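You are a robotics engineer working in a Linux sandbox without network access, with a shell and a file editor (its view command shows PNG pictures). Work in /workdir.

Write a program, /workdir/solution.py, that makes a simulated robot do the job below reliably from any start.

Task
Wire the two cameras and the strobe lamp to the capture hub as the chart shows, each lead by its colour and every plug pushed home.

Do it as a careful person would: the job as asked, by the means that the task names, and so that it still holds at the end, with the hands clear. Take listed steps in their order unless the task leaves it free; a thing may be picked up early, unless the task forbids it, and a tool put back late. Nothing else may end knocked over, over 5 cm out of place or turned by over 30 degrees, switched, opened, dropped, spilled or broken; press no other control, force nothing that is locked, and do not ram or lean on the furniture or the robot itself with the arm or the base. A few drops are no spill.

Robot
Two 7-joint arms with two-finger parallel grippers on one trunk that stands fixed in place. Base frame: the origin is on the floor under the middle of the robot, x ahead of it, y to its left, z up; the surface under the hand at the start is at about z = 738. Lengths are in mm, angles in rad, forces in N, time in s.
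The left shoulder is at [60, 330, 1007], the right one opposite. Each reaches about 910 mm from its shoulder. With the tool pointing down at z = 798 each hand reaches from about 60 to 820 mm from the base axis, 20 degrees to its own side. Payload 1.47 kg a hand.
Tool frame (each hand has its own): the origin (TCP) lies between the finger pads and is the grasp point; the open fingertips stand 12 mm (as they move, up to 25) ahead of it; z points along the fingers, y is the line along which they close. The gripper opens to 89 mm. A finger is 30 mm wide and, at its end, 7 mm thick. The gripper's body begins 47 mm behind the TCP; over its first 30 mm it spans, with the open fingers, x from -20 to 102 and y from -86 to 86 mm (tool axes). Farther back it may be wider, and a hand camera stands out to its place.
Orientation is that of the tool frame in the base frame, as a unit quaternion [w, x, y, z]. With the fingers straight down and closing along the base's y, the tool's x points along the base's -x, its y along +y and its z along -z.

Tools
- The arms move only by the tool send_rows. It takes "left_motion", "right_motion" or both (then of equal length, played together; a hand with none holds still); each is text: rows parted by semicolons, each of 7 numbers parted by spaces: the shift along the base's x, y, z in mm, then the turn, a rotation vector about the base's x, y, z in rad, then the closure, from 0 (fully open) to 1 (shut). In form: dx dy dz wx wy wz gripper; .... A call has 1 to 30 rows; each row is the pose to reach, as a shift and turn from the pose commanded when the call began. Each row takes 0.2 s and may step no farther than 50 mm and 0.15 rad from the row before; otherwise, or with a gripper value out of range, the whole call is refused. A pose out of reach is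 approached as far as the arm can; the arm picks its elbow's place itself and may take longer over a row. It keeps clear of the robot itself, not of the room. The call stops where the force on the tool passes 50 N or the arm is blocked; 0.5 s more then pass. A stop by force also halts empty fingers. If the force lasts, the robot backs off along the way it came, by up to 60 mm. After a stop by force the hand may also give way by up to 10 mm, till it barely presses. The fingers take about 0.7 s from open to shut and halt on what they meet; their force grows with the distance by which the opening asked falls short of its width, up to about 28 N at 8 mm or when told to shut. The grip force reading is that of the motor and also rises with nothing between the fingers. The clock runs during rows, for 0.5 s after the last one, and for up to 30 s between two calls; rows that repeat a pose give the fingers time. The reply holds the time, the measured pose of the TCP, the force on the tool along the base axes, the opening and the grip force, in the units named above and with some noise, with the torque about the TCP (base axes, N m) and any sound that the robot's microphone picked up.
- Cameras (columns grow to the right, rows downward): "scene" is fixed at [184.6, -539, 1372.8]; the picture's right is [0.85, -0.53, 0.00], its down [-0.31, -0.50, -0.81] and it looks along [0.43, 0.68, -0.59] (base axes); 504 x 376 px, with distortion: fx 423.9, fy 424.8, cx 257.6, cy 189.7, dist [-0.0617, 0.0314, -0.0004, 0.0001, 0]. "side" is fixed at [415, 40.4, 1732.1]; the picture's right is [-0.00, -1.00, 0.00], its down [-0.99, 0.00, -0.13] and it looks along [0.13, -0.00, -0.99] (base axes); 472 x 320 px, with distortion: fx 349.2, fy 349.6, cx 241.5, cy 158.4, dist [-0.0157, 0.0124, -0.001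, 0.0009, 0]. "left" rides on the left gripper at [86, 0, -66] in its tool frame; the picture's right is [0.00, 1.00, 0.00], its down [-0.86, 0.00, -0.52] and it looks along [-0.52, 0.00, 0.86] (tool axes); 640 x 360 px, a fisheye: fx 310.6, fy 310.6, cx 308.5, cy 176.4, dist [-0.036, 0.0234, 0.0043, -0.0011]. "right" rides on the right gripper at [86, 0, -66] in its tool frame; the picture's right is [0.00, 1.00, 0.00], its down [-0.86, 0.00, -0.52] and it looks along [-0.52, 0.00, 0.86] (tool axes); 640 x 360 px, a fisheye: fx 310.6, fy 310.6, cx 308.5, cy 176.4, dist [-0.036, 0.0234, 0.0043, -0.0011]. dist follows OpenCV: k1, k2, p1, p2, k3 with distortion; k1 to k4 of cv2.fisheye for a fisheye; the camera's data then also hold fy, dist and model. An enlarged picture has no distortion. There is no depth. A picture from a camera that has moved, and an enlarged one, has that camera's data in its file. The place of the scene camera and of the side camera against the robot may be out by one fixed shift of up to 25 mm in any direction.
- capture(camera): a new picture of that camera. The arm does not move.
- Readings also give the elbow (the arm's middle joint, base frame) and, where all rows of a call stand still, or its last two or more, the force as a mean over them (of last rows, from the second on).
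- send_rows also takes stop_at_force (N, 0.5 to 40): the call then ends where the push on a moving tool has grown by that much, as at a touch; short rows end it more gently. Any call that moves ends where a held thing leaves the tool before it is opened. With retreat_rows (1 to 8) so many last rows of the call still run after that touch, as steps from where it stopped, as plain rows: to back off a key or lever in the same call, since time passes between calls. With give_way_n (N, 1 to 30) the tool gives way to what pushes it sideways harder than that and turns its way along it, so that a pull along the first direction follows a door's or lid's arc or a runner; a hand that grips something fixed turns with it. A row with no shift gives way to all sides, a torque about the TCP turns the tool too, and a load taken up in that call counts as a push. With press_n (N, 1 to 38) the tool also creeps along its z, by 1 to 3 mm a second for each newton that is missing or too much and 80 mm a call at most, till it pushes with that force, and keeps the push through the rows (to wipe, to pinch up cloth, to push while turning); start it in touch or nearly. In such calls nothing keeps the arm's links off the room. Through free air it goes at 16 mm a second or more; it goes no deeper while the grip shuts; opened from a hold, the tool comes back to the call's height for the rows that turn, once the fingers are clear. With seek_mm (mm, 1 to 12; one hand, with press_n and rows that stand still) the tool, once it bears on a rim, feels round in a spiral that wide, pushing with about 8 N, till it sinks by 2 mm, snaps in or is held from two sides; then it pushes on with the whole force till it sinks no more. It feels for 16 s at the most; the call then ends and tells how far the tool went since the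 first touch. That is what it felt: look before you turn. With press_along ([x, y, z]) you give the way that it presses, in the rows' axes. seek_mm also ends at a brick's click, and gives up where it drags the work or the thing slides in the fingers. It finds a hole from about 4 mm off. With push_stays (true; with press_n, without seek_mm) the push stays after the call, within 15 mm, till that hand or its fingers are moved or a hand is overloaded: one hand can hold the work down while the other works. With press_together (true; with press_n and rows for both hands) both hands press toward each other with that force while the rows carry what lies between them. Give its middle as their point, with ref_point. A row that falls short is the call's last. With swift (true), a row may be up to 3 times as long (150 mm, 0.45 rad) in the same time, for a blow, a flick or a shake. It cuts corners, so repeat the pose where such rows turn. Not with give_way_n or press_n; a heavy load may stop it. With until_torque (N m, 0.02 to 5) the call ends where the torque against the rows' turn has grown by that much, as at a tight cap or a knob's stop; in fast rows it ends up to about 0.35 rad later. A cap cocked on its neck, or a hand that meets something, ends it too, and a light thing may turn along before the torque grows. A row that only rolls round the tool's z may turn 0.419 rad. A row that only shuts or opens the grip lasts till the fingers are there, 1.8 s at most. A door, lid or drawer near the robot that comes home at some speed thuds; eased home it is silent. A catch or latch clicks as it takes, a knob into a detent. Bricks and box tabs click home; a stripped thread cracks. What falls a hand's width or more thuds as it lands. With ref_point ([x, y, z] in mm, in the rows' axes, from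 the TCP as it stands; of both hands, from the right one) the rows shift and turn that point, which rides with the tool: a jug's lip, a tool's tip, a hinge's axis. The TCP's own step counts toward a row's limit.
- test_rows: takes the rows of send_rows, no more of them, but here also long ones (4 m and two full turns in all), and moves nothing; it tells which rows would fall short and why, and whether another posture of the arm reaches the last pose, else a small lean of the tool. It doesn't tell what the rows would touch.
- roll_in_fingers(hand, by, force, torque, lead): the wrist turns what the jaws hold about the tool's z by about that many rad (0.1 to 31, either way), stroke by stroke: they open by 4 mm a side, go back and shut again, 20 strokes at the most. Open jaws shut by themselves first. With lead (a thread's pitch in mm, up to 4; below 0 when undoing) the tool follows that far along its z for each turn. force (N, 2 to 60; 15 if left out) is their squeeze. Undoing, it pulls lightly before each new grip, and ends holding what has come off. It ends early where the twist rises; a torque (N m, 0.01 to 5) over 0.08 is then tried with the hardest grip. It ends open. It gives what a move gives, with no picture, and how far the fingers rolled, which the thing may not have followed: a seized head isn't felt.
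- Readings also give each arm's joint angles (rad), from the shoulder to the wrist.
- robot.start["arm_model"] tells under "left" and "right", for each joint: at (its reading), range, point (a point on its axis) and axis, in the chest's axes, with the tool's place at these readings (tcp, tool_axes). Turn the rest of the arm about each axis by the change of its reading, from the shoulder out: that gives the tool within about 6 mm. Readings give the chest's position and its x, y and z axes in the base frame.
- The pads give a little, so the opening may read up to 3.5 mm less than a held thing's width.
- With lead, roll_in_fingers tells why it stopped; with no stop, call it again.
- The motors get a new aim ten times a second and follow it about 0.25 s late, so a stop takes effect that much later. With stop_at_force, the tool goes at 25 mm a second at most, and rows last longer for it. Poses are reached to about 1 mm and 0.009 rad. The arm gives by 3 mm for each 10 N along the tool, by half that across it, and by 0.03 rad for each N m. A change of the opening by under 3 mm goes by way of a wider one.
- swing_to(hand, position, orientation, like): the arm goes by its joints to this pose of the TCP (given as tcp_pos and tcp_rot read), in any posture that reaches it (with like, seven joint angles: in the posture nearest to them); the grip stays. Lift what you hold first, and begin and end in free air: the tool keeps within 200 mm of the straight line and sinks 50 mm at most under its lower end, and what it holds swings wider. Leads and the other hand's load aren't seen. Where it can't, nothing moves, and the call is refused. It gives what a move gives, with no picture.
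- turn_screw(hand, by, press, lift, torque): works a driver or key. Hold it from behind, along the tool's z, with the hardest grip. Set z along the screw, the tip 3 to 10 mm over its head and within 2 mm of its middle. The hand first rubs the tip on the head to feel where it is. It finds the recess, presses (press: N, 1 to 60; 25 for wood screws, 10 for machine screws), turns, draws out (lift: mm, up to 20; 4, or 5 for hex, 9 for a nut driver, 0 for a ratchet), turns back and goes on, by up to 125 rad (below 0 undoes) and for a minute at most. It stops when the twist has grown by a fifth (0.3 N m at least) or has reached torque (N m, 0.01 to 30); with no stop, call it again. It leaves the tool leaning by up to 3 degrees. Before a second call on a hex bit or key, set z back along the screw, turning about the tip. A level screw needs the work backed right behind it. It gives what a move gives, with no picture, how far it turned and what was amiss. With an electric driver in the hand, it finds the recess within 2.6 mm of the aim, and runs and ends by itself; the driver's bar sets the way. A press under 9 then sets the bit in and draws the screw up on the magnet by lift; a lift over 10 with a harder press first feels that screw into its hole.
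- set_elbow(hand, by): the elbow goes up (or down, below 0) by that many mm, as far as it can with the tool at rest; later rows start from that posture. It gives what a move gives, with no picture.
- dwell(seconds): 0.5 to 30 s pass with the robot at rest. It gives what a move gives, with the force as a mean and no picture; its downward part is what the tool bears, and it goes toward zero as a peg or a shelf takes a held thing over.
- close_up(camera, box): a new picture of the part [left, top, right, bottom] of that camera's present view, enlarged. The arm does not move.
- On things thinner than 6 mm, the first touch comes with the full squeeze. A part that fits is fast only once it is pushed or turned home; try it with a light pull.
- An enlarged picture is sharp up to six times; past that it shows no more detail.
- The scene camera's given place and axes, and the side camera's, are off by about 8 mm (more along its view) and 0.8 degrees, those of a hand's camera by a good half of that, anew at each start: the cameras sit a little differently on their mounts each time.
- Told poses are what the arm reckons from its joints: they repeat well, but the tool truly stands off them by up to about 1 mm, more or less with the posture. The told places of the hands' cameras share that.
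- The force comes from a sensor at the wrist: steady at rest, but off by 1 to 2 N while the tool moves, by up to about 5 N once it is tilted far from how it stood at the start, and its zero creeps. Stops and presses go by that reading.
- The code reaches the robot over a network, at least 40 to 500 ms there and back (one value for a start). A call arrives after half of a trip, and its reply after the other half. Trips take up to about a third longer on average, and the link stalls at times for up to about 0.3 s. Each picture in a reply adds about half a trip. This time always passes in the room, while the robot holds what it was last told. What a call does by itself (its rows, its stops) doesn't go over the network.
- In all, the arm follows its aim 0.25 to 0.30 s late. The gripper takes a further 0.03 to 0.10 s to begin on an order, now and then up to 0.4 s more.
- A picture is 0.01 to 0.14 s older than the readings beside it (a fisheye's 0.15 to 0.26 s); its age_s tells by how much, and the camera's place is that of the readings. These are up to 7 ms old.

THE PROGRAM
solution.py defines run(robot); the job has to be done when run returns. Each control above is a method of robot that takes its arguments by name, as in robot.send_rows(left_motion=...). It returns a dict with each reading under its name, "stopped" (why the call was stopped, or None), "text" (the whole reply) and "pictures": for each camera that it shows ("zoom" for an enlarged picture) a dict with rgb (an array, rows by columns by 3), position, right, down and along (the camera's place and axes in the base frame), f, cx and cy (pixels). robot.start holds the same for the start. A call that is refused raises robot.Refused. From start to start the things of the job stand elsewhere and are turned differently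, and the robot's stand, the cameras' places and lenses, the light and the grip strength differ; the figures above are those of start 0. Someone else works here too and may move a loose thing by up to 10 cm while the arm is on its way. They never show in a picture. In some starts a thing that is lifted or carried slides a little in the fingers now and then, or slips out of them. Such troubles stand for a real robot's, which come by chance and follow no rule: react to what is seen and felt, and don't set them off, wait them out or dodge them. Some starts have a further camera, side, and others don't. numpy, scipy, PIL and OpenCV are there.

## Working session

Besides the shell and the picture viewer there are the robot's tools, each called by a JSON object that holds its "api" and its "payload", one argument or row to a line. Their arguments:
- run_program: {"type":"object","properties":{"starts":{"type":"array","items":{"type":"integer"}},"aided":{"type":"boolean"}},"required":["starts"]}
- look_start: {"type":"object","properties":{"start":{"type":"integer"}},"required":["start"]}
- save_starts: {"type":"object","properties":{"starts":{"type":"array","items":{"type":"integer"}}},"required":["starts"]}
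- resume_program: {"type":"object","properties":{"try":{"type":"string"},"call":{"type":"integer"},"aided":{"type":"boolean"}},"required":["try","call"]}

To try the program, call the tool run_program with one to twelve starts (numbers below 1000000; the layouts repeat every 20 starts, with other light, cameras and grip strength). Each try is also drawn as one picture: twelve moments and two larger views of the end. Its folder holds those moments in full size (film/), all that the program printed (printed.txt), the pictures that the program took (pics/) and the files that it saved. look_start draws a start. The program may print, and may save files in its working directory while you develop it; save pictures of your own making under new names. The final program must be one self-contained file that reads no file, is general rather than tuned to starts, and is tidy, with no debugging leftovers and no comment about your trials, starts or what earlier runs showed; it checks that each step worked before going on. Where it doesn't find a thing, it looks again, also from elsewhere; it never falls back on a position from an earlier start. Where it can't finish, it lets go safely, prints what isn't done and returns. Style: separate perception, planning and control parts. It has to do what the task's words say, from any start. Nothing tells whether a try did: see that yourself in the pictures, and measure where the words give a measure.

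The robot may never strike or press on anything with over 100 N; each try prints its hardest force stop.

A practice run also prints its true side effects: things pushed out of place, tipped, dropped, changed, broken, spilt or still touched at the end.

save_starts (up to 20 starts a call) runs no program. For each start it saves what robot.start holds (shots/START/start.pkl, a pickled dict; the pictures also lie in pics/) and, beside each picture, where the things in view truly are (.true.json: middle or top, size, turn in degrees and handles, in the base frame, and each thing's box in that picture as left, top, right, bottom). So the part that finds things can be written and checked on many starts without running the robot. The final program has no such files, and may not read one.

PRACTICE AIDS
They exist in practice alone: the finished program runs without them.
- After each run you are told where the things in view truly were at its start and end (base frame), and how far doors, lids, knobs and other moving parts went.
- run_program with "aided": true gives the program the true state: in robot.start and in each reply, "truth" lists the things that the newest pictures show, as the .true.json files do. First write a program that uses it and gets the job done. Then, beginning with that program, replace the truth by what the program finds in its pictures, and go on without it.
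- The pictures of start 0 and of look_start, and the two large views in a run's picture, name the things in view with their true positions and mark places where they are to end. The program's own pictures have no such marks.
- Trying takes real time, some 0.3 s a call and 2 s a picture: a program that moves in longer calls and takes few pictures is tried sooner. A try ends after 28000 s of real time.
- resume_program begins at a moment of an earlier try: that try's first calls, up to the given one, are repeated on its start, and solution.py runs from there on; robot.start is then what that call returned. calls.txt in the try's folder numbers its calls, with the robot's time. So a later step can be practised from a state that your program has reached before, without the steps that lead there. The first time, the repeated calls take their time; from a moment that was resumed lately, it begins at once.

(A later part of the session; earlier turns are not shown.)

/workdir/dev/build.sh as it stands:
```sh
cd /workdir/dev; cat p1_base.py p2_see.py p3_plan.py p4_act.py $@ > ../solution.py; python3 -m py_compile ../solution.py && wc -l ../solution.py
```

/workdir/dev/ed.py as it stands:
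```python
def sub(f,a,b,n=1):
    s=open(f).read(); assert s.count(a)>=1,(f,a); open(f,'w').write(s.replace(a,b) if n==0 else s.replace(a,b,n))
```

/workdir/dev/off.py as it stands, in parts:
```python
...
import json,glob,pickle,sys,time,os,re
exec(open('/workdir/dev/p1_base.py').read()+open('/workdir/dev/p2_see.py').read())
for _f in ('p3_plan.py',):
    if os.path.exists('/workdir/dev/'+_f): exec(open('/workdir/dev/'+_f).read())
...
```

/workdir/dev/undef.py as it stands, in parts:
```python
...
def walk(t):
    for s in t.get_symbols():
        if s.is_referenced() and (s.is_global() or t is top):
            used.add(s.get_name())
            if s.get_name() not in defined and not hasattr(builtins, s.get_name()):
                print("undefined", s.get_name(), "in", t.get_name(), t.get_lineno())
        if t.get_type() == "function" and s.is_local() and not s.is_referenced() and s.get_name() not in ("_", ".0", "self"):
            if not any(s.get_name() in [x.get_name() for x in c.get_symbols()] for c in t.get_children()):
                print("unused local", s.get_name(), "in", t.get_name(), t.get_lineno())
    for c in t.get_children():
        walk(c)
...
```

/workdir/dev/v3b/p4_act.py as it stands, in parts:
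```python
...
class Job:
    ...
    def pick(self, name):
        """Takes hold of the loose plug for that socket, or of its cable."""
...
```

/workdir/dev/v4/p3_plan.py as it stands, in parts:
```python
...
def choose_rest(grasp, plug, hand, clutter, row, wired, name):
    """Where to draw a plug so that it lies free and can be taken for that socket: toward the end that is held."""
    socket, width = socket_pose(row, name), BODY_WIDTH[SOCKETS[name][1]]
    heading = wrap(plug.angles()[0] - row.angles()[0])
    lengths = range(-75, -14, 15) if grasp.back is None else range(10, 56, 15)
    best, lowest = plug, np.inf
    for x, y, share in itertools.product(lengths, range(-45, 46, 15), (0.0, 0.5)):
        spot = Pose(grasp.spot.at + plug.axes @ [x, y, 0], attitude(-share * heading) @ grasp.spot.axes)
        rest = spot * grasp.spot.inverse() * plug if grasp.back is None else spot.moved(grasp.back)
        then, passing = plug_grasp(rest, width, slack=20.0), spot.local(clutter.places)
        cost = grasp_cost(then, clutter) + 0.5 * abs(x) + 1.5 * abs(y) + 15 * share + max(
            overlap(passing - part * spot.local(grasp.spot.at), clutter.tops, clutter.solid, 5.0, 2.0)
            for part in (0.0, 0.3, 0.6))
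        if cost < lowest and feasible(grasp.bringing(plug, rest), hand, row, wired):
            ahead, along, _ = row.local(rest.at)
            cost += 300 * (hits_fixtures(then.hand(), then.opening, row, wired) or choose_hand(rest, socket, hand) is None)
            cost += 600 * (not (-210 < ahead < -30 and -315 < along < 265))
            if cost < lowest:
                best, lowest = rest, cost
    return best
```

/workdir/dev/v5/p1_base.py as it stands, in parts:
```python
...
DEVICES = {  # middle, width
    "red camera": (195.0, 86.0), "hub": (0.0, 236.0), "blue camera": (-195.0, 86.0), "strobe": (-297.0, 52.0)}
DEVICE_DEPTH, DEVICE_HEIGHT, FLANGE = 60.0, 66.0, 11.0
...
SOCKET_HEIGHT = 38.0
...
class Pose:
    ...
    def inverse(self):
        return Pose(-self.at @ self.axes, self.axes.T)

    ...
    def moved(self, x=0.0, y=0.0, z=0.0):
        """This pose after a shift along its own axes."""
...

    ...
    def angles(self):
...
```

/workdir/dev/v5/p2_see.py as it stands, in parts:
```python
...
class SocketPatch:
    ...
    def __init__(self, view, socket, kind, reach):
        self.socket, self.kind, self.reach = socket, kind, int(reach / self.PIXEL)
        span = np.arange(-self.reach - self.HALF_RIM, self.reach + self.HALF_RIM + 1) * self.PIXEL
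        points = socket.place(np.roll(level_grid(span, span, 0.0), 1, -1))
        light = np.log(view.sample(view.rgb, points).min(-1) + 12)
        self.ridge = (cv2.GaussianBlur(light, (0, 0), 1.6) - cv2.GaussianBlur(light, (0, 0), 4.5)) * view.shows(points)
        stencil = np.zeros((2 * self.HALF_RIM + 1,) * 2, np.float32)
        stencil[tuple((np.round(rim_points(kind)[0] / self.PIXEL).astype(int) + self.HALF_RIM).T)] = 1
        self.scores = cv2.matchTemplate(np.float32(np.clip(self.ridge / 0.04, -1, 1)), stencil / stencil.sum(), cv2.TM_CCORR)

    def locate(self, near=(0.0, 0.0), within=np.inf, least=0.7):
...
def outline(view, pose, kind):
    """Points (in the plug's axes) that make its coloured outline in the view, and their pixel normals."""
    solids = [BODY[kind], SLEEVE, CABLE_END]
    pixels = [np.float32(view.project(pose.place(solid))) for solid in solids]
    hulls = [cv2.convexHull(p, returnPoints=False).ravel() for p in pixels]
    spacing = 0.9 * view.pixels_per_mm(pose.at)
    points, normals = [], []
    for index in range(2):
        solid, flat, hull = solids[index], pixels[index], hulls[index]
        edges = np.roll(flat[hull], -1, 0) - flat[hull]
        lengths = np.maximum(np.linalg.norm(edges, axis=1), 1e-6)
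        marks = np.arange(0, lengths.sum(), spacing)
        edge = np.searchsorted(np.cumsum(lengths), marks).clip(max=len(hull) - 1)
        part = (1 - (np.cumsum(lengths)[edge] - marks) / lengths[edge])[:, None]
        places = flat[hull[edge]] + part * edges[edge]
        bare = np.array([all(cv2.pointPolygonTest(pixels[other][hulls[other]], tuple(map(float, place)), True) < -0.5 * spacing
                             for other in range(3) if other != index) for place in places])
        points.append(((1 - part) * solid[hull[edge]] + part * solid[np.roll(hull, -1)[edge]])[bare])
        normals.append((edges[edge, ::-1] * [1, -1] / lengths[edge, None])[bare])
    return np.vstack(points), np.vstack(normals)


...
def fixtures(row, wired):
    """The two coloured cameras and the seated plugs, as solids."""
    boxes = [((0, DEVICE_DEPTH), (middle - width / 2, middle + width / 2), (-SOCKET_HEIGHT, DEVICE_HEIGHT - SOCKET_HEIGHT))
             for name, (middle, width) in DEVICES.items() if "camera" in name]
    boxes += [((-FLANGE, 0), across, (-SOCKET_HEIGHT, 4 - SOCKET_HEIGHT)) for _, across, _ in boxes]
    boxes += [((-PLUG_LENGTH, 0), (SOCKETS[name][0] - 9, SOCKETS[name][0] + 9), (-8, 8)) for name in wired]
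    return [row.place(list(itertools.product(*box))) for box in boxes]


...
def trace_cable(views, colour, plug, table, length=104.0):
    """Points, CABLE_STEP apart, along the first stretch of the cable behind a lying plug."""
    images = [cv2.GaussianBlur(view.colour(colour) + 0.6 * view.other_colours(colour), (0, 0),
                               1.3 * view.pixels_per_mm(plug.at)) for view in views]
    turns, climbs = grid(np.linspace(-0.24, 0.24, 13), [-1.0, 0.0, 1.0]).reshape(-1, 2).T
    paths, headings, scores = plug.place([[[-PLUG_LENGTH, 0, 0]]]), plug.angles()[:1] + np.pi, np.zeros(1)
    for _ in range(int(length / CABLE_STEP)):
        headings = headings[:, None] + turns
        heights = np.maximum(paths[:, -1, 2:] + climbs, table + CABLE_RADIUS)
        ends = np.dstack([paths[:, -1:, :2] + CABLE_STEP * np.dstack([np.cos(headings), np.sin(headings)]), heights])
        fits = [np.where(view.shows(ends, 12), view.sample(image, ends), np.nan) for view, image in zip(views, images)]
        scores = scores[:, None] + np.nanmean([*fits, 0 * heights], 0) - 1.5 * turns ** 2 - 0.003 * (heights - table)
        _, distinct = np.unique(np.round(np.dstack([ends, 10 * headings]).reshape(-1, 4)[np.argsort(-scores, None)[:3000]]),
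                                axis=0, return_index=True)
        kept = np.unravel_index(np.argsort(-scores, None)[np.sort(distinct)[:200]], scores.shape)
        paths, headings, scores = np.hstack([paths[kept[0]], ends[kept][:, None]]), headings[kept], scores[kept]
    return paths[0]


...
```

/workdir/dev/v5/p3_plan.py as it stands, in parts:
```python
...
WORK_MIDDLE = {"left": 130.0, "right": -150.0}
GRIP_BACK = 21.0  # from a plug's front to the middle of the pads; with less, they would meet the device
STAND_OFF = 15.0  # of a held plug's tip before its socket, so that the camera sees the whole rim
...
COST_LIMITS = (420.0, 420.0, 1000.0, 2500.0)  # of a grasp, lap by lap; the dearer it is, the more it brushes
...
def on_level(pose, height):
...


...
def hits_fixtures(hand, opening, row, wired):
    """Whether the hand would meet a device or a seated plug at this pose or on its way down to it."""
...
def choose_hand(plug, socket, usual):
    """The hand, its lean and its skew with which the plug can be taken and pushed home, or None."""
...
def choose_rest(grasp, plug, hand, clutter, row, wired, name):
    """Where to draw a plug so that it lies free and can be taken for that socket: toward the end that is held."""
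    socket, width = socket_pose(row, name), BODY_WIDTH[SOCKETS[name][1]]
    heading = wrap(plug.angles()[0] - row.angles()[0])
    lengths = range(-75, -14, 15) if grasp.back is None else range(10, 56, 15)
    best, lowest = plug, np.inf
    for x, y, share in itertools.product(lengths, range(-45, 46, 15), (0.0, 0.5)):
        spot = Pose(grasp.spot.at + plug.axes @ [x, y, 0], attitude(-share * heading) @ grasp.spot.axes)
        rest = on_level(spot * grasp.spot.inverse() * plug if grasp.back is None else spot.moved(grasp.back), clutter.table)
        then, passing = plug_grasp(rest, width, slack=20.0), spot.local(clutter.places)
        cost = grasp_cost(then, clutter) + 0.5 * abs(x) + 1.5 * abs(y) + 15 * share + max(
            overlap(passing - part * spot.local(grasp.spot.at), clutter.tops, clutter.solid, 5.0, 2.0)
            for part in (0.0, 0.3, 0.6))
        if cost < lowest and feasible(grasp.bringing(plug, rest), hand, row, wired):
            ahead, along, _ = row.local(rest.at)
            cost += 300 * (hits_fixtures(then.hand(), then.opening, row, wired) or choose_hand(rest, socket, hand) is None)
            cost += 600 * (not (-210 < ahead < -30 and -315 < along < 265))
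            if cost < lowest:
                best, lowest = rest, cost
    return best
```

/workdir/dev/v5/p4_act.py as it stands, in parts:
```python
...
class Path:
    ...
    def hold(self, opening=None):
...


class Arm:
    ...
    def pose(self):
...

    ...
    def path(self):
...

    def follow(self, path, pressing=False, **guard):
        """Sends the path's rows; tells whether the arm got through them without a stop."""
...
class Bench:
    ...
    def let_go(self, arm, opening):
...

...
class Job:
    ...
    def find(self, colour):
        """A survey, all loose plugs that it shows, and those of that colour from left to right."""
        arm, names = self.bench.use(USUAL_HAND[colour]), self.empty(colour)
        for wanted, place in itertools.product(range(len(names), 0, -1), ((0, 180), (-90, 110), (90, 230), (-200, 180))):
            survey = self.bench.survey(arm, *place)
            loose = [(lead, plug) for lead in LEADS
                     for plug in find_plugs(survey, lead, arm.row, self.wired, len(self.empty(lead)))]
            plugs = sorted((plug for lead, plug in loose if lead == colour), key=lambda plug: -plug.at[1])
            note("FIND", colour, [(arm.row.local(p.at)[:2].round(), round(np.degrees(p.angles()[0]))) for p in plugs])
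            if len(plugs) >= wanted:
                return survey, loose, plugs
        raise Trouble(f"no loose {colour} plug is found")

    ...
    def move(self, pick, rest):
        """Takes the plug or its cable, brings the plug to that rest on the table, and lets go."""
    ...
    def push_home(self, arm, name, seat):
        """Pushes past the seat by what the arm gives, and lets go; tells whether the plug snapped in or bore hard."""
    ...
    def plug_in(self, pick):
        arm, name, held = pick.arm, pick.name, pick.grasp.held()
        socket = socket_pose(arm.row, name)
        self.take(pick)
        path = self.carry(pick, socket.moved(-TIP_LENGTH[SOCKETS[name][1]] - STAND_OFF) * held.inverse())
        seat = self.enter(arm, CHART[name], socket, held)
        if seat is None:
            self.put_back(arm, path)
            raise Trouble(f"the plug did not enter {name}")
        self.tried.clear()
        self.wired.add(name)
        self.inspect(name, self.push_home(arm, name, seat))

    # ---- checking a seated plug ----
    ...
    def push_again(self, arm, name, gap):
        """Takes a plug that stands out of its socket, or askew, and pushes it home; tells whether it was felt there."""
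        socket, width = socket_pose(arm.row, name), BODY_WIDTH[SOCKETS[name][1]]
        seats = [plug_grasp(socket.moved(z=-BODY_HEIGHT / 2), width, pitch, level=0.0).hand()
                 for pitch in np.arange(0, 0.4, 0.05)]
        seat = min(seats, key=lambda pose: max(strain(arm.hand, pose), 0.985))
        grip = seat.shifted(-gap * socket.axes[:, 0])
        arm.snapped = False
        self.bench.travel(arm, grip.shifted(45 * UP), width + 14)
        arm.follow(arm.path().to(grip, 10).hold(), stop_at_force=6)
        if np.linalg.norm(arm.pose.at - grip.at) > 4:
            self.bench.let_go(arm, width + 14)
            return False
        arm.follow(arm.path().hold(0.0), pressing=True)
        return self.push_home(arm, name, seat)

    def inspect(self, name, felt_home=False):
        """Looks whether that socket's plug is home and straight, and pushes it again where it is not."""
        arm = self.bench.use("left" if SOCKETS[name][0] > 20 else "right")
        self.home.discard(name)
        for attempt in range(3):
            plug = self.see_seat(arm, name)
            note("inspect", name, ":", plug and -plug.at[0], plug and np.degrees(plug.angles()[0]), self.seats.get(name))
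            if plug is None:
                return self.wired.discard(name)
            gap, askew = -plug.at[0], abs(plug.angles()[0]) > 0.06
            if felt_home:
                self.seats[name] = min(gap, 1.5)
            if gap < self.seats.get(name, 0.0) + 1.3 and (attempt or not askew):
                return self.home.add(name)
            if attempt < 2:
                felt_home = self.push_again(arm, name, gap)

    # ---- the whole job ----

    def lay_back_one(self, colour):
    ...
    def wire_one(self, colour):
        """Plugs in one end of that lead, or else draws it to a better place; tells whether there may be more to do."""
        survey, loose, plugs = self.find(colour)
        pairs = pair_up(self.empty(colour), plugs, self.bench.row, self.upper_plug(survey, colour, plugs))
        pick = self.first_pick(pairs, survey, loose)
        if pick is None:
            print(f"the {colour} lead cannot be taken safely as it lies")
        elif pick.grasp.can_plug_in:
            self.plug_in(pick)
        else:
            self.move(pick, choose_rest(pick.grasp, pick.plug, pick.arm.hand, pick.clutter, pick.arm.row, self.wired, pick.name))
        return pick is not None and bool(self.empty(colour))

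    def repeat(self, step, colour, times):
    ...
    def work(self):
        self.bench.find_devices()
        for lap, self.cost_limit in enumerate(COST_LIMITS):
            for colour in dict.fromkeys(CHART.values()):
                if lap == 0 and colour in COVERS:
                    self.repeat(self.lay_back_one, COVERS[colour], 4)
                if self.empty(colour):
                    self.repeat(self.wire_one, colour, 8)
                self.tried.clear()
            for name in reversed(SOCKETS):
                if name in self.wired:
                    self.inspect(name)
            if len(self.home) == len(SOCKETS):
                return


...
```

View /workdir/tmp/m.png

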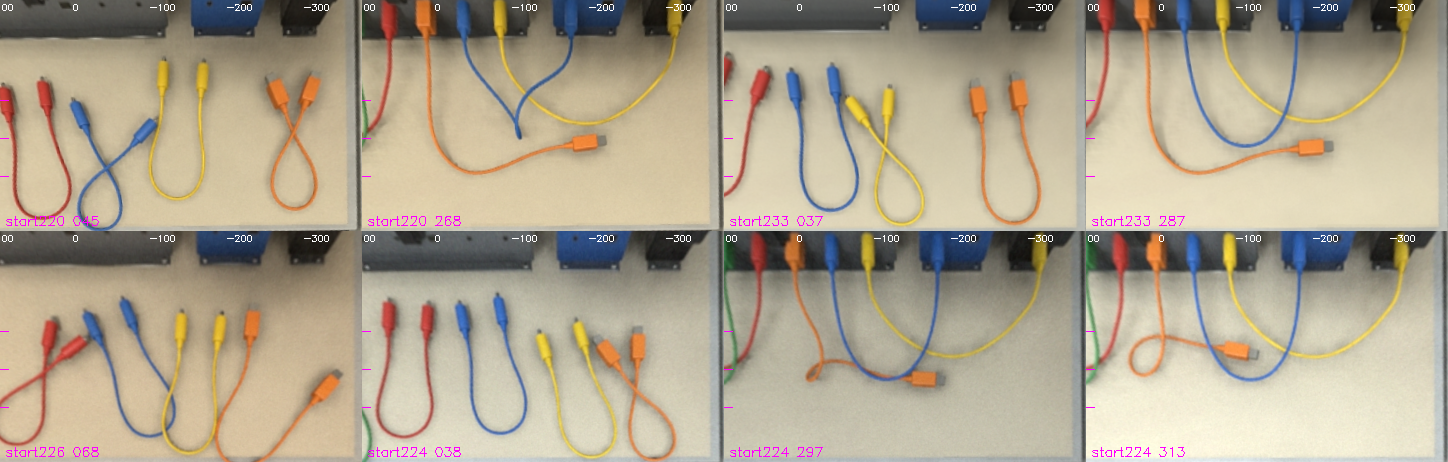

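```bash
cd /workdir/dev; python3 - <<'EOF'
from ed import sub
sub('p4_act.py','''        self.inspect(name, self.push_home(arm, name, seat))
''','''        self.seats.pop(name, None)
        self.push_home(arm, name, seat)
        self.inspect(name, arm.snapped)
''')
sub('p4_act.py','''        """Takes a plug that stands out of its socket, or askew, and pushes it home; tells whether it was felt there."""''',
'''        """Takes a fresh grip of the plug in that socket and pushes it; tells whether it was felt to be home."""''')
sub('p4_act.py','''        if np.linalg.norm(arm.pose.at - grip.at) > 4:
            self.bench.let_go(arm, width + 14)
            return False
        arm.follow(arm.path().hold(0.0), pressing=True)
        return self.push_home(arm, name, seat)
''','''        if np.linalg.norm(arm.pose.at - grip.at) < 4:
            arm.follow(arm.path().hold(0.0), pressing=True)
            if abs(arm.width - width) < 2:
                return self.push_home(arm, name, seat)
        self.bench.let_go(arm, width + 14)
        return False
''')
sub('p4_act.py','''            if plug is None:
                return self.wired.discard(name)
            gap, askew = -plug.at[0], abs(plug.angles()[0]) > 0.06
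            if felt_home:
                self.seats[name] = min(gap, 1.5)
            if gap < self.seats.get(name, 0.0) + 1.3 and (attempt or not askew):
                return self.home.add(name)
''','''            if plug is None:
                if not felt_home:
                    self.wired.discard(name)
                return
            gap = -plug.at[0]
            if felt_home:
                self.seats[name] = min(gap, 1.5)
            doubtful = name not in self.seats or abs(plug.angles()[0]) > 0.06
            if gap < self.seats.get(name, 0.0) + 1.3 and (attempt or not doubtful):
                self.home.add(name)
                return
''')
sub('p4_act.py','''        for lap, self.cost_limit in enumerate(COST_LIMITS):
''','''        for lap, limit in enumerate(COST_LIMITS):
            self.cost_limit = limit
''')
sub('p4_act.py','''        for wanted, place in itertools.product(range(len(names), 0, -1), ((0, 180), (-90, 110), (90, 230), (-200, 180))):
''','''        for wanted, place in itertools.product(range(len(names), 0, -1), SURVEY_PLACES):
''')
sub('p3_plan.py','''GRIP_BACK = 21.0 ''','''SURVEY_PLACES = ((0, 180), (-90, 110), (90, 230), (-200, 180))  # outward from there, and back from the row
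GRIP_BACK = 21.0 ''')
sub('p4_act.py','''        else:
            self.move(pick, choose_rest(pick.grasp, pick.plug, pick.arm.hand, pick.clutter, pick.arm.row, self.wired, pick.name))
''','''        else:
            hand, row = pick.arm.hand, pick.arm.row
            self.move(pick, choose_rest(pick.grasp, pick.plug, hand, pick.clutter, row, self.wired, pick.name))
''')
sub('p3_plan.py','''        rest = on_level(spot * grasp.spot.inverse() * plug if grasp.back is None else spot.moved(grasp.back), clutter.table)
''','''        rest = spot * grasp.spot.inverse() * plug if grasp.back is None else spot.moved(grasp.back)
        rest = on_level(rest, clutter.table)
''')
sub('p3_plan.py','''            cost += 300 * (hits_fixtures(then.hand(), then.opening, row, wired) or choose_hand(rest, socket, hand) is None)
''','''            cost += 300 * (hits_fixtures(then.hand(), then.opening, row, wired) or not choose_hand(rest, socket, hand))
''')
sub('p2_see.py','''        self.scores = cv2.matchTemplate(np.float32(np.clip(self.ridge / 0.04, -1, 1)), stencil / stencil.sum(), cv2.TM_CCORR)
''','''        lines = np.float32(np.clip(self.ridge / 0.04, -1, 1))
        self.scores = cv2.matchTemplate(lines, stencil / stencil.sum(), cv2.TM_CCORR)
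''')
sub('p2_see.py','''        bare = np.array([all(cv2.pointPolygonTest(pixels[other][hulls[other]], tuple(map(float, place)), True) < -0.5 * spacing
                             for other in range(3) if other != index) for place in places])
''','''        others = [pixels[other][hulls[other]] for other in range(3) if other != index]
        bare = np.array([all(cv2.pointPolygonTest(other, tuple(map(float, place)), True) < -0.5 * spacing
                             for other in others) for place in places])
''')
sub('p2_see.py','''    boxes = [((0, DEVICE_DEPTH), (middle - width / 2, middle + width / 2), (-SOCKET_HEIGHT, DEVICE_HEIGHT - SOCKET_HEIGHT))
             for name, (middle, width) in DEVICES.items() if "camera" in name]
    boxes += [((-FLANGE, 0), across, (-SOCKET_HEIGHT, 4 - SOCKET_HEIGHT)) for _, across, _ in boxes]
''','''    foot = -SOCKET_HEIGHT
    boxes = [((0, DEVICE_DEPTH), (middle - width / 2, middle + width / 2), (foot, foot + DEVICE_HEIGHT))
             for name, (middle, width) in DEVICES.items() if "camera" in name]
    boxes += [((-FLANGE, 0), across, (foot, foot + 4)) for _, across, _ in boxes]
''')
sub('p2_see.py','''        _, distinct = np.unique(np.round(np.dstack([ends, 10 * headings]).reshape(-1, 4)[np.argsort(-scores, None)[:3000]]),
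                                axis=0, return_index=True)
        kept = np.unravel_index(np.argsort(-scores, None)[np.sort(distinct)[:200]], scores.shape)
''','''        order, states = np.argsort(-scores, None)[:3000], np.dstack([ends, 10 * headings]).reshape(-1, 4)
        _, distinct = np.unique(np.round(states[order]), axis=0, return_index=True)
        kept = np.unravel_index(order[np.sort(distinct)[:200]], scores.shape)
''')
EOF
cat > final.sh <<'EOF'
cd /workdir/dev
python3 - <<'PY'
import re
text = "".join(open(f).read() for f in ("p1_base.py", "p2_see.py", "p3_plan.py", "p4_act.py"))
text = "".join(l for l in text.splitlines(True) if not re.match(r"\s*(note|keep)\(", l))
text = re.sub(r"\n{4,}", "\n\n\n", text).rstrip() + "\n"
open("../solution.py", "w").write(text)
PY
python3 -m py_compile ../solution.py && wc -l ../solution.py && python3 undef.py ../solution.py | grep -v "unused local"
EOF
sh final.sh; sed -n '/^# Control/,$p' ../solution.py | sed -n '1,140p' | grep -n "" | sed -n '60,135p'
```

```text
1392 ../solution.py
unused globals ['run']
long lines []
60:    @property
61:    def force(self):
62:        return np.array(self.reading[self.hand + "_ft_force"], float)
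63:
64:    @property
65:    def width(self):
66:        return self.reading[self.hand + "_gripper_width"]
67:
68:    @property
69:    def table(self):
70:        return self.row.at[2] - SOCKET_HEIGHT
71:
72:    @property
73:    def joints(self):
74:        return self.reading[self.hand + "_joint angles"]
75:
76:    @property
77:    def wound(self):
78:        """Whether the elbow has passed over the shoulder; the joints then run toward their ends."""
79:        return self.joints[1] < 0.1 or self.joints[6] > 0.5
80:
81:    def path(self):
82:        return Path(self)
83:
84:    def follow(self, path, pressing=False, **guard):
85:        """Sends the path's rows; tells whether the arm got through them without a stop."""
86:        for first in range(1, len(path.rows), 30):
87:            rows = path.rows[first:first + 30]
88:            motion = ";".join(" ".join(f"{value:.4f}" for value in (
89:                *(pose.at - self.aim.at), *Rotation.from_matrix(pose.axes @ self.aim.axes.T).as_rotvec(),
90:                np.clip(1 - opening / FULL_OPENING, 0, 1))) for pose, opening in rows)
91:            self.reading = self.robot.send_rows(**{self.hand + "_motion": motion}, **guard)
92:            self.aim, self.opening = rows[-1]
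93:            self.snapped |= "snap" in self.reading["text"]
94:            miss = self.aim.inverse() * self.pose
95:            miss = np.r_[miss.at, Rotation.from_matrix(miss.axes).as_rotvec()]
96:            free = not pressing and np.linalg.norm(self.force) < 4
97:            if self.reading["stopped"] or free and np.linalg.norm(miss / np.repeat([4, 0.04], 3)) > 1:
98:                self.aim = self.pose
99:                return False
100:            if free:
101:                self.aim = self.aim.nudged(0.15 * miss)
102:        return True
103:
104:    def keep_elbow_down(self):
105:        if not self.wound and self.joints[1] < 0.55:
106:            self.reading = self.robot.set_elbow(hand=self.hand, by=-70)
107:
108:    def unwind(self, pose):
109:        """Swings a wound arm to that pose, in a roomy posture."""
110:        if self.wound:
111:            x, y, z, w = Rotation.from_matrix(pose.axes @ self.TOOL_IN_HAND).as_quat()
112:            try:
113:                self.reading = self.robot.swing_to(hand=self.hand, position=pose.at.tolist(),
114:                                                   orientation=[w, x, y, z], like=self.ROOMY_POSTURE)
115:            except self.robot.Refused as refusal:
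116:                print("the", self.hand, "arm keeps its posture:", refusal)
117:            self.aim = self.pose
118:
119:    def look(self):
120:        return View(self.robot.capture(camera=self.hand)["pictures"][self.hand], self.mount, self.ground)
121:
122:    def look_at(self, point, width):
123:        """An enlarged picture that shows so many mm around a point."""
124:        camera = (self.pose * self.camera).nudged(self.mount)
125:        limits = np.array(self.first_view.rgb.shape[1::-1])
126:        size = int(min(width * self.first_view.focal[0] / np.linalg.norm(point - camera.at), limits.min()))
127:        corner = np.clip(self.first_view.project(point, camera) - size / 2, 0, limits - size).astype(int)
128:        reply = self.robot.close_up(camera=self.hand, box=[*corner.tolist(), *(corner + size).tolist()])
129:        return View(reply["pictures"]["zoom"], self.mount, self.ground)
130:
131:
132:class Bench:
133:    """The two arms, how they get about, and how they measure where the devices stand."""
134:
135:    def __init__(self, robot):
```

```bash
cd /workdir; wc -l solution.py; sed -n 1,420p solution.py
```

```text
1392 solution.py
"""Wire two cameras and a strobe lamp to the capture hub, as the chart shows.

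Parts: the things of the job, perception, planning, control, and run().
Lengths are in mm, angles in rad, forces in N; places are in the base frame.
"""
import itertools
from dataclasses import dataclass, replace

import cv2
import numpy as np
from scipy import ndimage
from scipy.optimize import least_squares
from scipy.spatial.transform import Rotation

# =============================================================================
# The things of the job
# =============================================================================

ROUND, SQUARE = "round", "square"
LEADS = {"red": ROUND, "orange": SQUARE, "yellow": ROUND, "green": SQUARE, "blue": ROUND}

# The devices are screwed down in a row. Places along it count from the hub's middle, to the left.
DEVICES = {  # middle, width
    "red camera": (195.0, 86.0), "hub": (0.0, 236.0), "blue camera": (-195.0, 86.0), "strobe": (-297.0, 52.0)}
DEVICE_DEPTH, DEVICE_HEIGHT, FLANGE = 60.0, 66.0, 11.0
SOCKETS = {  # place, kind; from left to right, as on the chart
    "red camera SYNC": (217.0, ROUND), "red camera DATA": (173.0, SQUARE),
    "hub DATA A": (88.0, SQUARE), "hub SYNC A": (44.0, ROUND), "hub DATA B": (0.0, SQUARE),
    "hub SYNC B": (-44.0, ROUND), "hub FLASH": (-88.0, ROUND),
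    "blue camera SYNC": (-173.0, ROUND), "blue camera DATA": (-217.0, SQUARE),
    "strobe FLASH": (-297.0, ROUND)}
SOCKET_HEIGHT = 38.0
RIM = {ROUND: (7.2, 7.2), SQUARE: (13.75, 9.85)}

# A plug's origin is the middle of its body's front; x runs toward its metal tip.
BODY_LENGTH, BODY_HEIGHT, PLUG_LENGTH = 31.8, 15.0, 42.9
BODY_WIDTH = {ROUND: 15.0, SQUARE: 17.0}
TIP_LENGTH = {ROUND: 10.0, SQUARE: 14.0}
CABLE_RADIUS = 2.0

# A hand's pose has its origin at the TCP, x ahead along the pads and z up, away from the fingertips.
SIDE = {"left": 1.0, "right": -1.0}
FULL_OPENING = 88.8
FINGER_REACH, SHUT_REACH = 23.9, 24.8  # of the fingertips below the TCP: around a plug, and when shut
PAD_HALF, PAD_THICKNESS = 16.0, 6.5
BOSS_HALF, BOSS_THICKNESS, BOSS_RISE = 8.5, 13.5, 8.5  # the stiffener on a finger's back
FINGER_CORNERS = np.array([[-13.3, 6.32, -24.8], [-13.3, -6.32, -24.8], [-5.2, 13.54, -15.2], [-5.2, -13.54, -15.2]])

TABLE_GUESS = 738.0
UP = np.array([0.0, 0.0, 1.0])


def attitude(yaw=0.0, pitch=0.0, roll=0.0):
    """Axes of a thing that heads along yaw, with its nose raised by pitch."""
    return Rotation.from_euler("ZYX", [yaw, -pitch, roll]).as_matrix()


def wrap(angle):
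    return (angle + np.pi) % (2 * np.pi) - np.pi


@dataclass
class Pose:
    at: np.ndarray
    axes: np.ndarray

    def place(self, local):
        return self.at + np.asarray(local, float) @ self.axes.T

    def local(self, points):
        return (np.asarray(points, float) - self.at) @ self.axes

    def __mul__(self, other):
        return Pose(self.place(other.at), self.axes @ other.axes)

    def inverse(self):
        return Pose(-self.at @ self.axes, self.axes.T)

    def shifted(self, by):
        return Pose(self.at + by, self.axes)

    def moved(self, x=0.0, y=0.0, z=0.0):
        """This pose after a shift along its own axes."""
        return Pose(self.place([x, y, z]), self.axes)

    def nudged(self, step):
        """This pose after a shift and a turn (six numbers) in its own axes."""
        return self * Pose(step[:3], Rotation.from_rotvec(step[3:]).as_matrix())

    def angles(self):
        yaw, pitch, roll = Rotation.from_matrix(self.axes).as_euler("ZYX")
        return np.array([yaw, -pitch, roll])


# =============================================================================
# Perception
# =============================================================================

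HUES = {"red": -3.0, "orange": 21.5, "yellow": 51.0, "green": 145.0, "blue": -142.0}
TABLE_TINT = np.array([0.05, 0.04])
CABLE_STEP = 4.0


def tint(rgb):
    """Colour without its brightness, as a point in a plane."""
    rgb = np.asarray(rgb, np.float32)
    red, green, blue = rgb[..., 0], rgb[..., 1], rgb[..., 2]
    return np.stack([red - (green + blue) / 2, 0.866 * (green - blue)], -1) / (rgb.sum(-1, keepdims=True) + 30)


class View:
    """A picture of a hand camera. mount corrects the camera's told place; ground is the table's tint."""

    def __init__(self, picture, mount=np.zeros(6), ground=TABLE_TINT):
        self.rgb = np.asarray(picture["rgb"], np.float32)
        axes = np.array([picture["right"], picture["down"], picture["along"]], float).T
        self.told = Pose(np.array(picture["position"], float), Rotation.from_matrix(axes).as_matrix())
        self.camera = self.told.nudged(mount)
        self.focal = np.array([picture["f"], picture.get("fy", picture["f"])])
        self.centre = np.array([picture["cx"], picture["cy"]])
        self.fisheye = picture["dist"] if picture.get("model") == "fisheye" else None
        self.ground = ground
        self._colours = None

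    def project(self, points, camera=None):
        seen = (camera or self.camera).local(points)
        if self.fisheye is None:
            flat = seen[..., :2] / np.maximum(seen[..., 2:], 1e-3)
        else:
            radius = np.maximum(np.linalg.norm(seen[..., :2], axis=-1, keepdims=True), 1e-9)
            angle = np.arctan2(radius, seen[..., 2:])
            flat = seen[..., :2] / radius * angle * np.polyval([*self.fisheye[::-1], 1], angle ** 2)
        return flat * self.focal + self.centre

    def shows(self, points, margin=2):
        pixels = self.project(points)
        return ((pixels >= margin) & (pixels < np.array(self.rgb.shape[1::-1]) - margin)).all(-1)

    def pixels_per_mm(self, point):
        ends = self.project([point, point + self.camera.axes[:, 0]])
        return np.linalg.norm(ends[1] - ends[0])

    def sample(self, image, points):
        return sample(image, self.project(points))

    def colour(self, name):
        """How much each pixel looks like that lead's colour, from 0 to 1."""
        if self._colours is None:
            away = tint(cv2.GaussianBlur(self.rgb, (0, 0), 0.6)) - self.ground
            strength = np.clip((np.linalg.norm(away, axis=-1) - 0.05) / 0.11, 0, 1)
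            hue = np.arctan2(away[..., 1], away[..., 0])
            off = np.abs(wrap(hue[..., None] - np.radians(list(HUES.values()))))
            nearest = np.where(off.min(-1) < 0.45, off.argmin(-1), -1)
            self._colours = {key: np.float32(strength * (nearest == index)) for index, key in enumerate(HUES)}
        return self._colours[name]

    def other_colours(self, name):
        """Where things of the other leads' colours are, without the fringes that colours have."""
        others = sum(self.colour(other) for other in LEADS if other != name)
        return cv2.morphologyEx(others, cv2.MORPH_OPEN, np.ones((5, 5) if self.fisheye is None else (2, 2)))


def sample(image, pixels):
    """The image at a grid (rows, columns, 2) of pixel places."""
    pixels = np.float32(np.clip(pixels, -1e4, 1e4))
    return cv2.remap(image, pixels[..., 0], pixels[..., 1], cv2.INTER_LINEAR)


def grid(first, second):
    return np.stack(np.meshgrid(first, second, indexing="ij"), -1)


def level_grid(xs, ys, height):
    return np.dstack([grid(xs, ys), np.full((len(xs), len(ys)), height)])


# ---- the row of devices and its sockets ----

def find_row(views, table):
    """Rough pose of the row (the middle socket of the hub, x inward), from the two coloured cameras."""
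    step = 2.0
    xs, ys = np.arange(350.0, 950.0, step), np.arange(-600.0, 600.0, step)
    score = 0.0
    for colour in ("red", "blue"):
        middle, width = DEVICES[colour + " camera"]
        size = (int(width / step) | 1, int(DEVICE_DEPTH / step) | 1)
        covers = [np.mean([cv2.blur(view.sample(view.colour(colour), level_grid(
            xs + DEVICE_DEPTH / 2, ys + middle, table + height)), size) for height in (3, DEVICE_HEIGHT)], 0)
            for view in views]
        score = score + np.max(covers, 0) / 2
    if score.max() < 0.65:
        return None
    x, y = ndimage.center_of_mass(np.maximum(score - score.max() + 0.02, 0))
    return Pose(np.array([xs[0] + x * step, ys[0] + y * step, table + SOCKET_HEIGHT]), np.eye(3))


def socket_pose(row, name):
    return row.moved(y=SOCKETS[name][0])


def table_tint(view, row):
    points = row.place(level_grid(np.arange(-200.0, -40, 4), np.arange(-280.0, 220, 4), -SOCKET_HEIGHT))
    return np.median(tint(view.sample(view.rgb, points))[view.shows(points)], 0)


def rim_points(kind):
    """Points on a socket's light rim, across and up from its middle, and the outward normals there."""
    half = np.array(RIM[kind]) / 2
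    if kind == ROUND:
        turn = np.linspace(0, 2 * np.pi, 48, endpoint=False)
        normals = np.stack([np.cos(turn), np.sin(turn)], -1)
        return normals * half, normals
    normals = np.repeat([[1.0, 0], [0, 1], [-1, 0], [0, -1]], 12, 0)
    along = np.tile(np.linspace(-0.8, 0.8, 12), 4)[:, None] * normals[:, ::-1]
    return (normals + along) * half, normals


class SocketPatch:
    """The device's face around a socket's expected pose, seen square on, with thin light lines brought out."""
    PIXEL, HALF_RIM = 0.125, 64

    def __init__(self, view, socket, kind, reach):
        self.socket, self.kind, self.reach = socket, kind, int(reach / self.PIXEL)
        span = np.arange(-self.reach - self.HALF_RIM, self.reach + self.HALF_RIM + 1) * self.PIXEL
        points = socket.place(np.roll(level_grid(span, span, 0.0), 1, -1))
        light = np.log(view.sample(view.rgb, points).min(-1) + 12)
        self.ridge = (cv2.GaussianBlur(light, (0, 0), 1.6) - cv2.GaussianBlur(light, (0, 0), 4.5)) * view.shows(points)
        stencil = np.zeros((2 * self.HALF_RIM + 1,) * 2, np.float32)
        stencil[tuple((np.round(rim_points(kind)[0] / self.PIXEL).astype(int) + self.HALF_RIM).T)] = 1
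        lines = np.float32(np.clip(self.ridge / 0.04, -1, 1))
        self.scores = cv2.matchTemplate(lines, stencil / stencil.sum(), cv2.TM_CCORR)

    def locate(self, near=(0.0, 0.0), within=np.inf, least=0.7):
        """The middle of the rim on the expected face, or None."""
        span = np.arange(-self.reach, self.reach + 1) * self.PIXEL
        offsets = grid(span, span)
        scores = np.where(np.linalg.norm(offsets - near, axis=-1) <= within, self.scores, -1)
        if scores.max() < least:
            return None
        offset = offsets.reshape(-1, 2)[scores.argmax()]
        points, normals = rim_points(self.kind)
        steps = np.linspace(-0.7, 0.7, 29)
        places = (points + offset)[:, None] + normals[:, None] * steps[:, None]
        crest = steps[sample(self.ridge, places[..., ::-1] / self.PIXEL + self.reach + self.HALF_RIM).argmax(1)]
        terms = np.hstack([normals, normals ** 2])
        fit = least_squares(lambda x: terms @ x - crest, np.zeros(4), loss="cauchy", f_scale=0.08)
        if np.median(np.abs(fit.fun)) > 0.12:
            return None
        return self.socket.place([0, *(offset + fit.x[:2])])


def find_sockets(view, row, reach):
    """Pixel places of the sockets that the view shows within reach of where they are expected."""
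    patches = {name: SocketPatch(view, socket_pose(row, name), kind, reach)
               for name, (_, kind) in SOCKETS.items() if view.shows(socket_pose(row, name).at, 25)}
    if not patches:
        return {}
    together = sum(ndimage.maximum_filter(patch.scores, 17) for patch in patches.values())
    peak = np.unravel_index(ndimage.uniform_filter(together, 9).argmax(), together.shape)
    shared = (np.array(peak) - len(together) // 2) * SocketPatch.PIXEL
    found = {name: patch.locate(shared, 4.0) for name, patch in patches.items()}
    return {name: view.project(point) for name, point in found.items() if point is not None}


def find_finger_corners(view, hand):
    """Pixel places of the FINGER_CORNERS of the shut hand against the table, or None."""
    cell, half, reach = 0.08, 20, 190
    span = (np.arange(-reach, reach) + 0.5) * cell
    light = cv2.GaussianBlur(view.rgb.max(-1), (0, 0), 0.7)
    edge = np.zeros((2 * half, 2 * half), np.float32)
    edge[half - 5:half, :half], edge[half:half + 5, :half] = 1, -1
    corners = hand.place(FINGER_CORNERS)
    scales = np.array([view.pixels_per_mm(corner) for corner in corners])
    scores = []
    for pixel, scale, side in zip(view.project(corners), scales, np.sign(FINGER_CORNERS[:, 1]).astype(int)):
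        patch = sample(light, pixel + grid(span, span)[..., ::-1] * scale)
        top, flank = (cv2.matchTemplate(patch, kernel[:, ::side] / (5 * half), cv2.TM_CCORR).clip(0)
                      for kernel in (edge, edge.T[::-1, ::-1]))
        scores.append(np.sqrt(top * flank))
    together = sum(np.sqrt(ndimage.maximum_filter(score, 45)) for score in scores)
    cells = grid(*[np.arange(len(together))] * 2).reshape(-1, 2)
    near = np.abs(cells - cells[ndimage.uniform_filter(together, 15).argmax()]).max(1) < 25
    scores = np.reshape(scores, (len(corners), -1)) * near
    if scores.max(1).min() < 15:
        return None
    return view.project(corners) + (cells[scores.argmax(1), ::-1] + half - reach) * cell * scales[:, None]


def fit_rig(fingers, sightings, row, table=None):
    """The camera's mount and the row's pose that best explain what was seen.

    fingers is (view, corners, their pixels); sightings is [(view, {socket: pixel})].
    """
    def unpack(x):
        return x[:6], Pose(row.at + x[6:9], attitude(row.angles()[0] + x[9]))

    def misfit(x):
        mount, fitted = unpack(x)
        view, corners, pixels = fingers
        errors = [mount / [5, 5, 5, 0.006, 0.006, 0.006], x[6:9] / 30, [fitted.angles()[0] / 0.004],
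                  (view.project(corners, view.told.nudged(mount)) - pixels).ravel() / (0.0006 * view.focal[0])]
        for view, pixels in sightings:
            seen = view.project([socket_pose(fitted, name).at for name in pixels], view.told.nudged(mount))
            errors.append((seen - list(pixels.values())).ravel() / (0.002 * view.focal[0]))
        if table is not None:
            errors.append([(fitted.at[2] - SOCKET_HEIGHT - table) / 0.25])
        return np.concatenate(errors)

    return unpack(least_squares(misfit, np.zeros(10), loss="soft_l1", x_scale="jac").x)


# ---- plugs ----

def rings(*sections):
    """Corners of a twelve-sided solid of revolution with these (x, radius) sections."""
    turn = np.arange(12) * np.pi / 6
    return np.vstack([np.stack([np.full(12, x), r * np.cos(turn), r * np.sin(turn)], -1) for x, r in sections])


def rounded_box(size, radius):
    ball = np.array([v for v in itertools.product((0, 0.5, 1), repeat=3) if max(v) == 1])
    corner = np.array(size) / 2 - radius + radius * ball / np.linalg.norm(ball, axis=1, keepdims=True)
    return np.vstack([corner * signs for signs in itertools.product((1, -1), repeat=3)]) - [size[0] / 2, 0, 0]


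BODY = {ROUND: rings((0, 6.7), (-0.8, 7.5), (0.8 - BODY_LENGTH, 7.5), (-BODY_LENGTH, 6.7)),
        SQUARE: rounded_box((BODY_LENGTH, BODY_WIDTH[SQUARE], BODY_HEIGHT), 2.0)}
SLEEVE = rings((-BODY_LENGTH, 4.82), (-PLUG_LENGTH, 2.97))
CABLE_END = rings((-PLUG_LENGTH, CABLE_RADIUS), (-PLUG_LENGTH - 8, CABLE_RADIUS + 0.4))


def outline(view, pose, kind):
    """Points (in the plug's axes) that make its coloured outline in the view, and their pixel normals."""
    solids = [BODY[kind], SLEEVE, CABLE_END]
    pixels = [np.float32(view.project(pose.place(solid))) for solid in solids]
    hulls = [cv2.convexHull(p, returnPoints=False).ravel() for p in pixels]
    spacing = 0.9 * view.pixels_per_mm(pose.at)
    points, normals = [], []
    for index in range(2):
        solid, flat, hull = solids[index], pixels[index], hulls[index]
        edges = np.roll(flat[hull], -1, 0) - flat[hull]
        lengths = np.maximum(np.linalg.norm(edges, axis=1), 1e-6)
        marks = np.arange(0, lengths.sum(), spacing)
        edge = np.searchsorted(np.cumsum(lengths), marks).clip(max=len(hull) - 1)
        part = (1 - (np.cumsum(lengths)[edge] - marks) / lengths[edge])[:, None]
        places = flat[hull[edge]] + part * edges[edge]
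        others = [pixels[other][hulls[other]] for other in range(3) if other != index]
        bare = np.array([all(cv2.pointPolygonTest(other, tuple(map(float, place)), True) < -0.5 * spacing
                             for other in others) for place in places])
        points.append(((1 - part) * solid[hull[edge]] + part * solid[np.roll(hull, -1)[edge]])[bare])
        normals.append((edges[edge, ::-1] * [1, -1] / lengths[edge, None])[bare])
    return np.vstack(points), np.vstack(normals)


def find_edges(view, colour, pixels, normals, reach, scale):
    """Along each normal, the pixel at which the colour ends, and whether there is one within reach (mm)."""
    step = 0.5
    side = max(int(0.8 * scale / step), 3)
    count = int(reach * scale / step) + side
    steps = np.arange(-count, count + 1) * step
    places = pixels[:, None] + normals[:, None] * steps[:, None]
    kernel = np.r_[np.ones(side), 0, -np.ones(side)] / side
    fall = ndimage.correlate1d(sample(view.colour(colour), places), kernel, axis=1, mode="nearest")
    rough = (fall * (1 - 0.4 * np.abs(steps) / steps[-1])).argmax(1)
    change = ndimage.gaussian_filter1d(sample(view.rgb, places), 1.8, axis=1, order=1)
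    near = np.abs(np.arange(len(steps)) - rough[:, None]) <= max(0.35 * scale, 1.5) / step
    sharp = np.where(near, (change ** 2).sum(-1), 0) ** 2
    offset = (sharp * steps).sum(1) / np.maximum(sharp.sum(1), 1e-9)
    within = ((places >= 0) & (places <= np.array(view.rgb.shape[1::-1]) - 1)).all((1, 2))
    return pixels + normals * offset[:, None], within & (fall[np.arange(len(rough)), rough] > 0.3)


def fit_plug(views, colour, guess, spread, part=None, coverable=True):
    """The plug's pose that fits its outline in the views, and the share of the outline that agrees.

    spread says how far the pose may well be from the guess, along and about the plug's own axes.
    part picks the points of the outline that count. Where other leads can cover it, their edges are left out.
    """
    middle = Pose(np.array([-BODY_LENGTH / 2, 0, 0]), np.eye(3))
    back = middle.inverse()
    covers = [view.other_colours(colour) * coverable for view in views]
    step, share = np.zeros(6), 0.0
    for reach in (4.0, 2.5, 1.2, 0.7):
        pose = (guess * middle).nudged(step) * back
        matches, total = [], 0
        for view, cover in zip(views, covers):
            points, normals = outline(view, pose, LEADS[colour])
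            if part:
                points, normals = points[part(points)], normals[part(points)]
            scale, pixels = view.pixels_per_mm(pose.at), view.project(pose.place(points))
            edges, found = find_edges(view, colour, pixels, normals, reach, scale)
            bare = sample(cover, np.stack([pixels, edges + scale * normals], 1)).max(1) < 0.5
            matches.append((view, points[found & bare], normals[found & bare], edges[found & bare], scale))
            total += max(bare.sum(), len(points) / 2)

        def gaps(x):
            moved = (guess * middle).nudged(x) * back
            return np.concatenate([((view.project(moved.place(points)) - edges) * normals).sum(1) / scale
                                   for view, points, normals, edges, scale in matches])

        def misfit(x):
            errors = gaps(x) / (0.2 * reach)
            return np.r_[np.sign(errors) * np.sqrt(np.log1p(errors ** 2)), x / spread]

        step = least_squares(misfit, step, x_scale=spread, max_nfev=15).x
        share = np.sum(np.abs(gaps(step)) < 0.45) / total
    return (guess * middle).nudged(step) * back, share


def fit_held_plug(view, colour, guess):
    """The pose of a plug between the fingers, or None. Its flanks are left out, as the pads mirror its colour."""
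    def ends(points):
        return np.abs(points[:, 1]) < BODY_WIDTH[LEADS[colour]] / 2 - 1.2

    for x, z, pitch in itertools.product((0.0, -6.0, 6.0), (0.0, -4.0), (0.0, 0.2, -0.2)):
        start = guess * Pose(np.array([x - 20, 0, z]), attitude(0, pitch)).moved(20)
        plug, share = fit_plug([view], colour, start, np.array([3, 1, 3, 0.02, 0.08, 0.03]), ends, coverable=False)
        if share > 0.8:
            return plug
    return None
```

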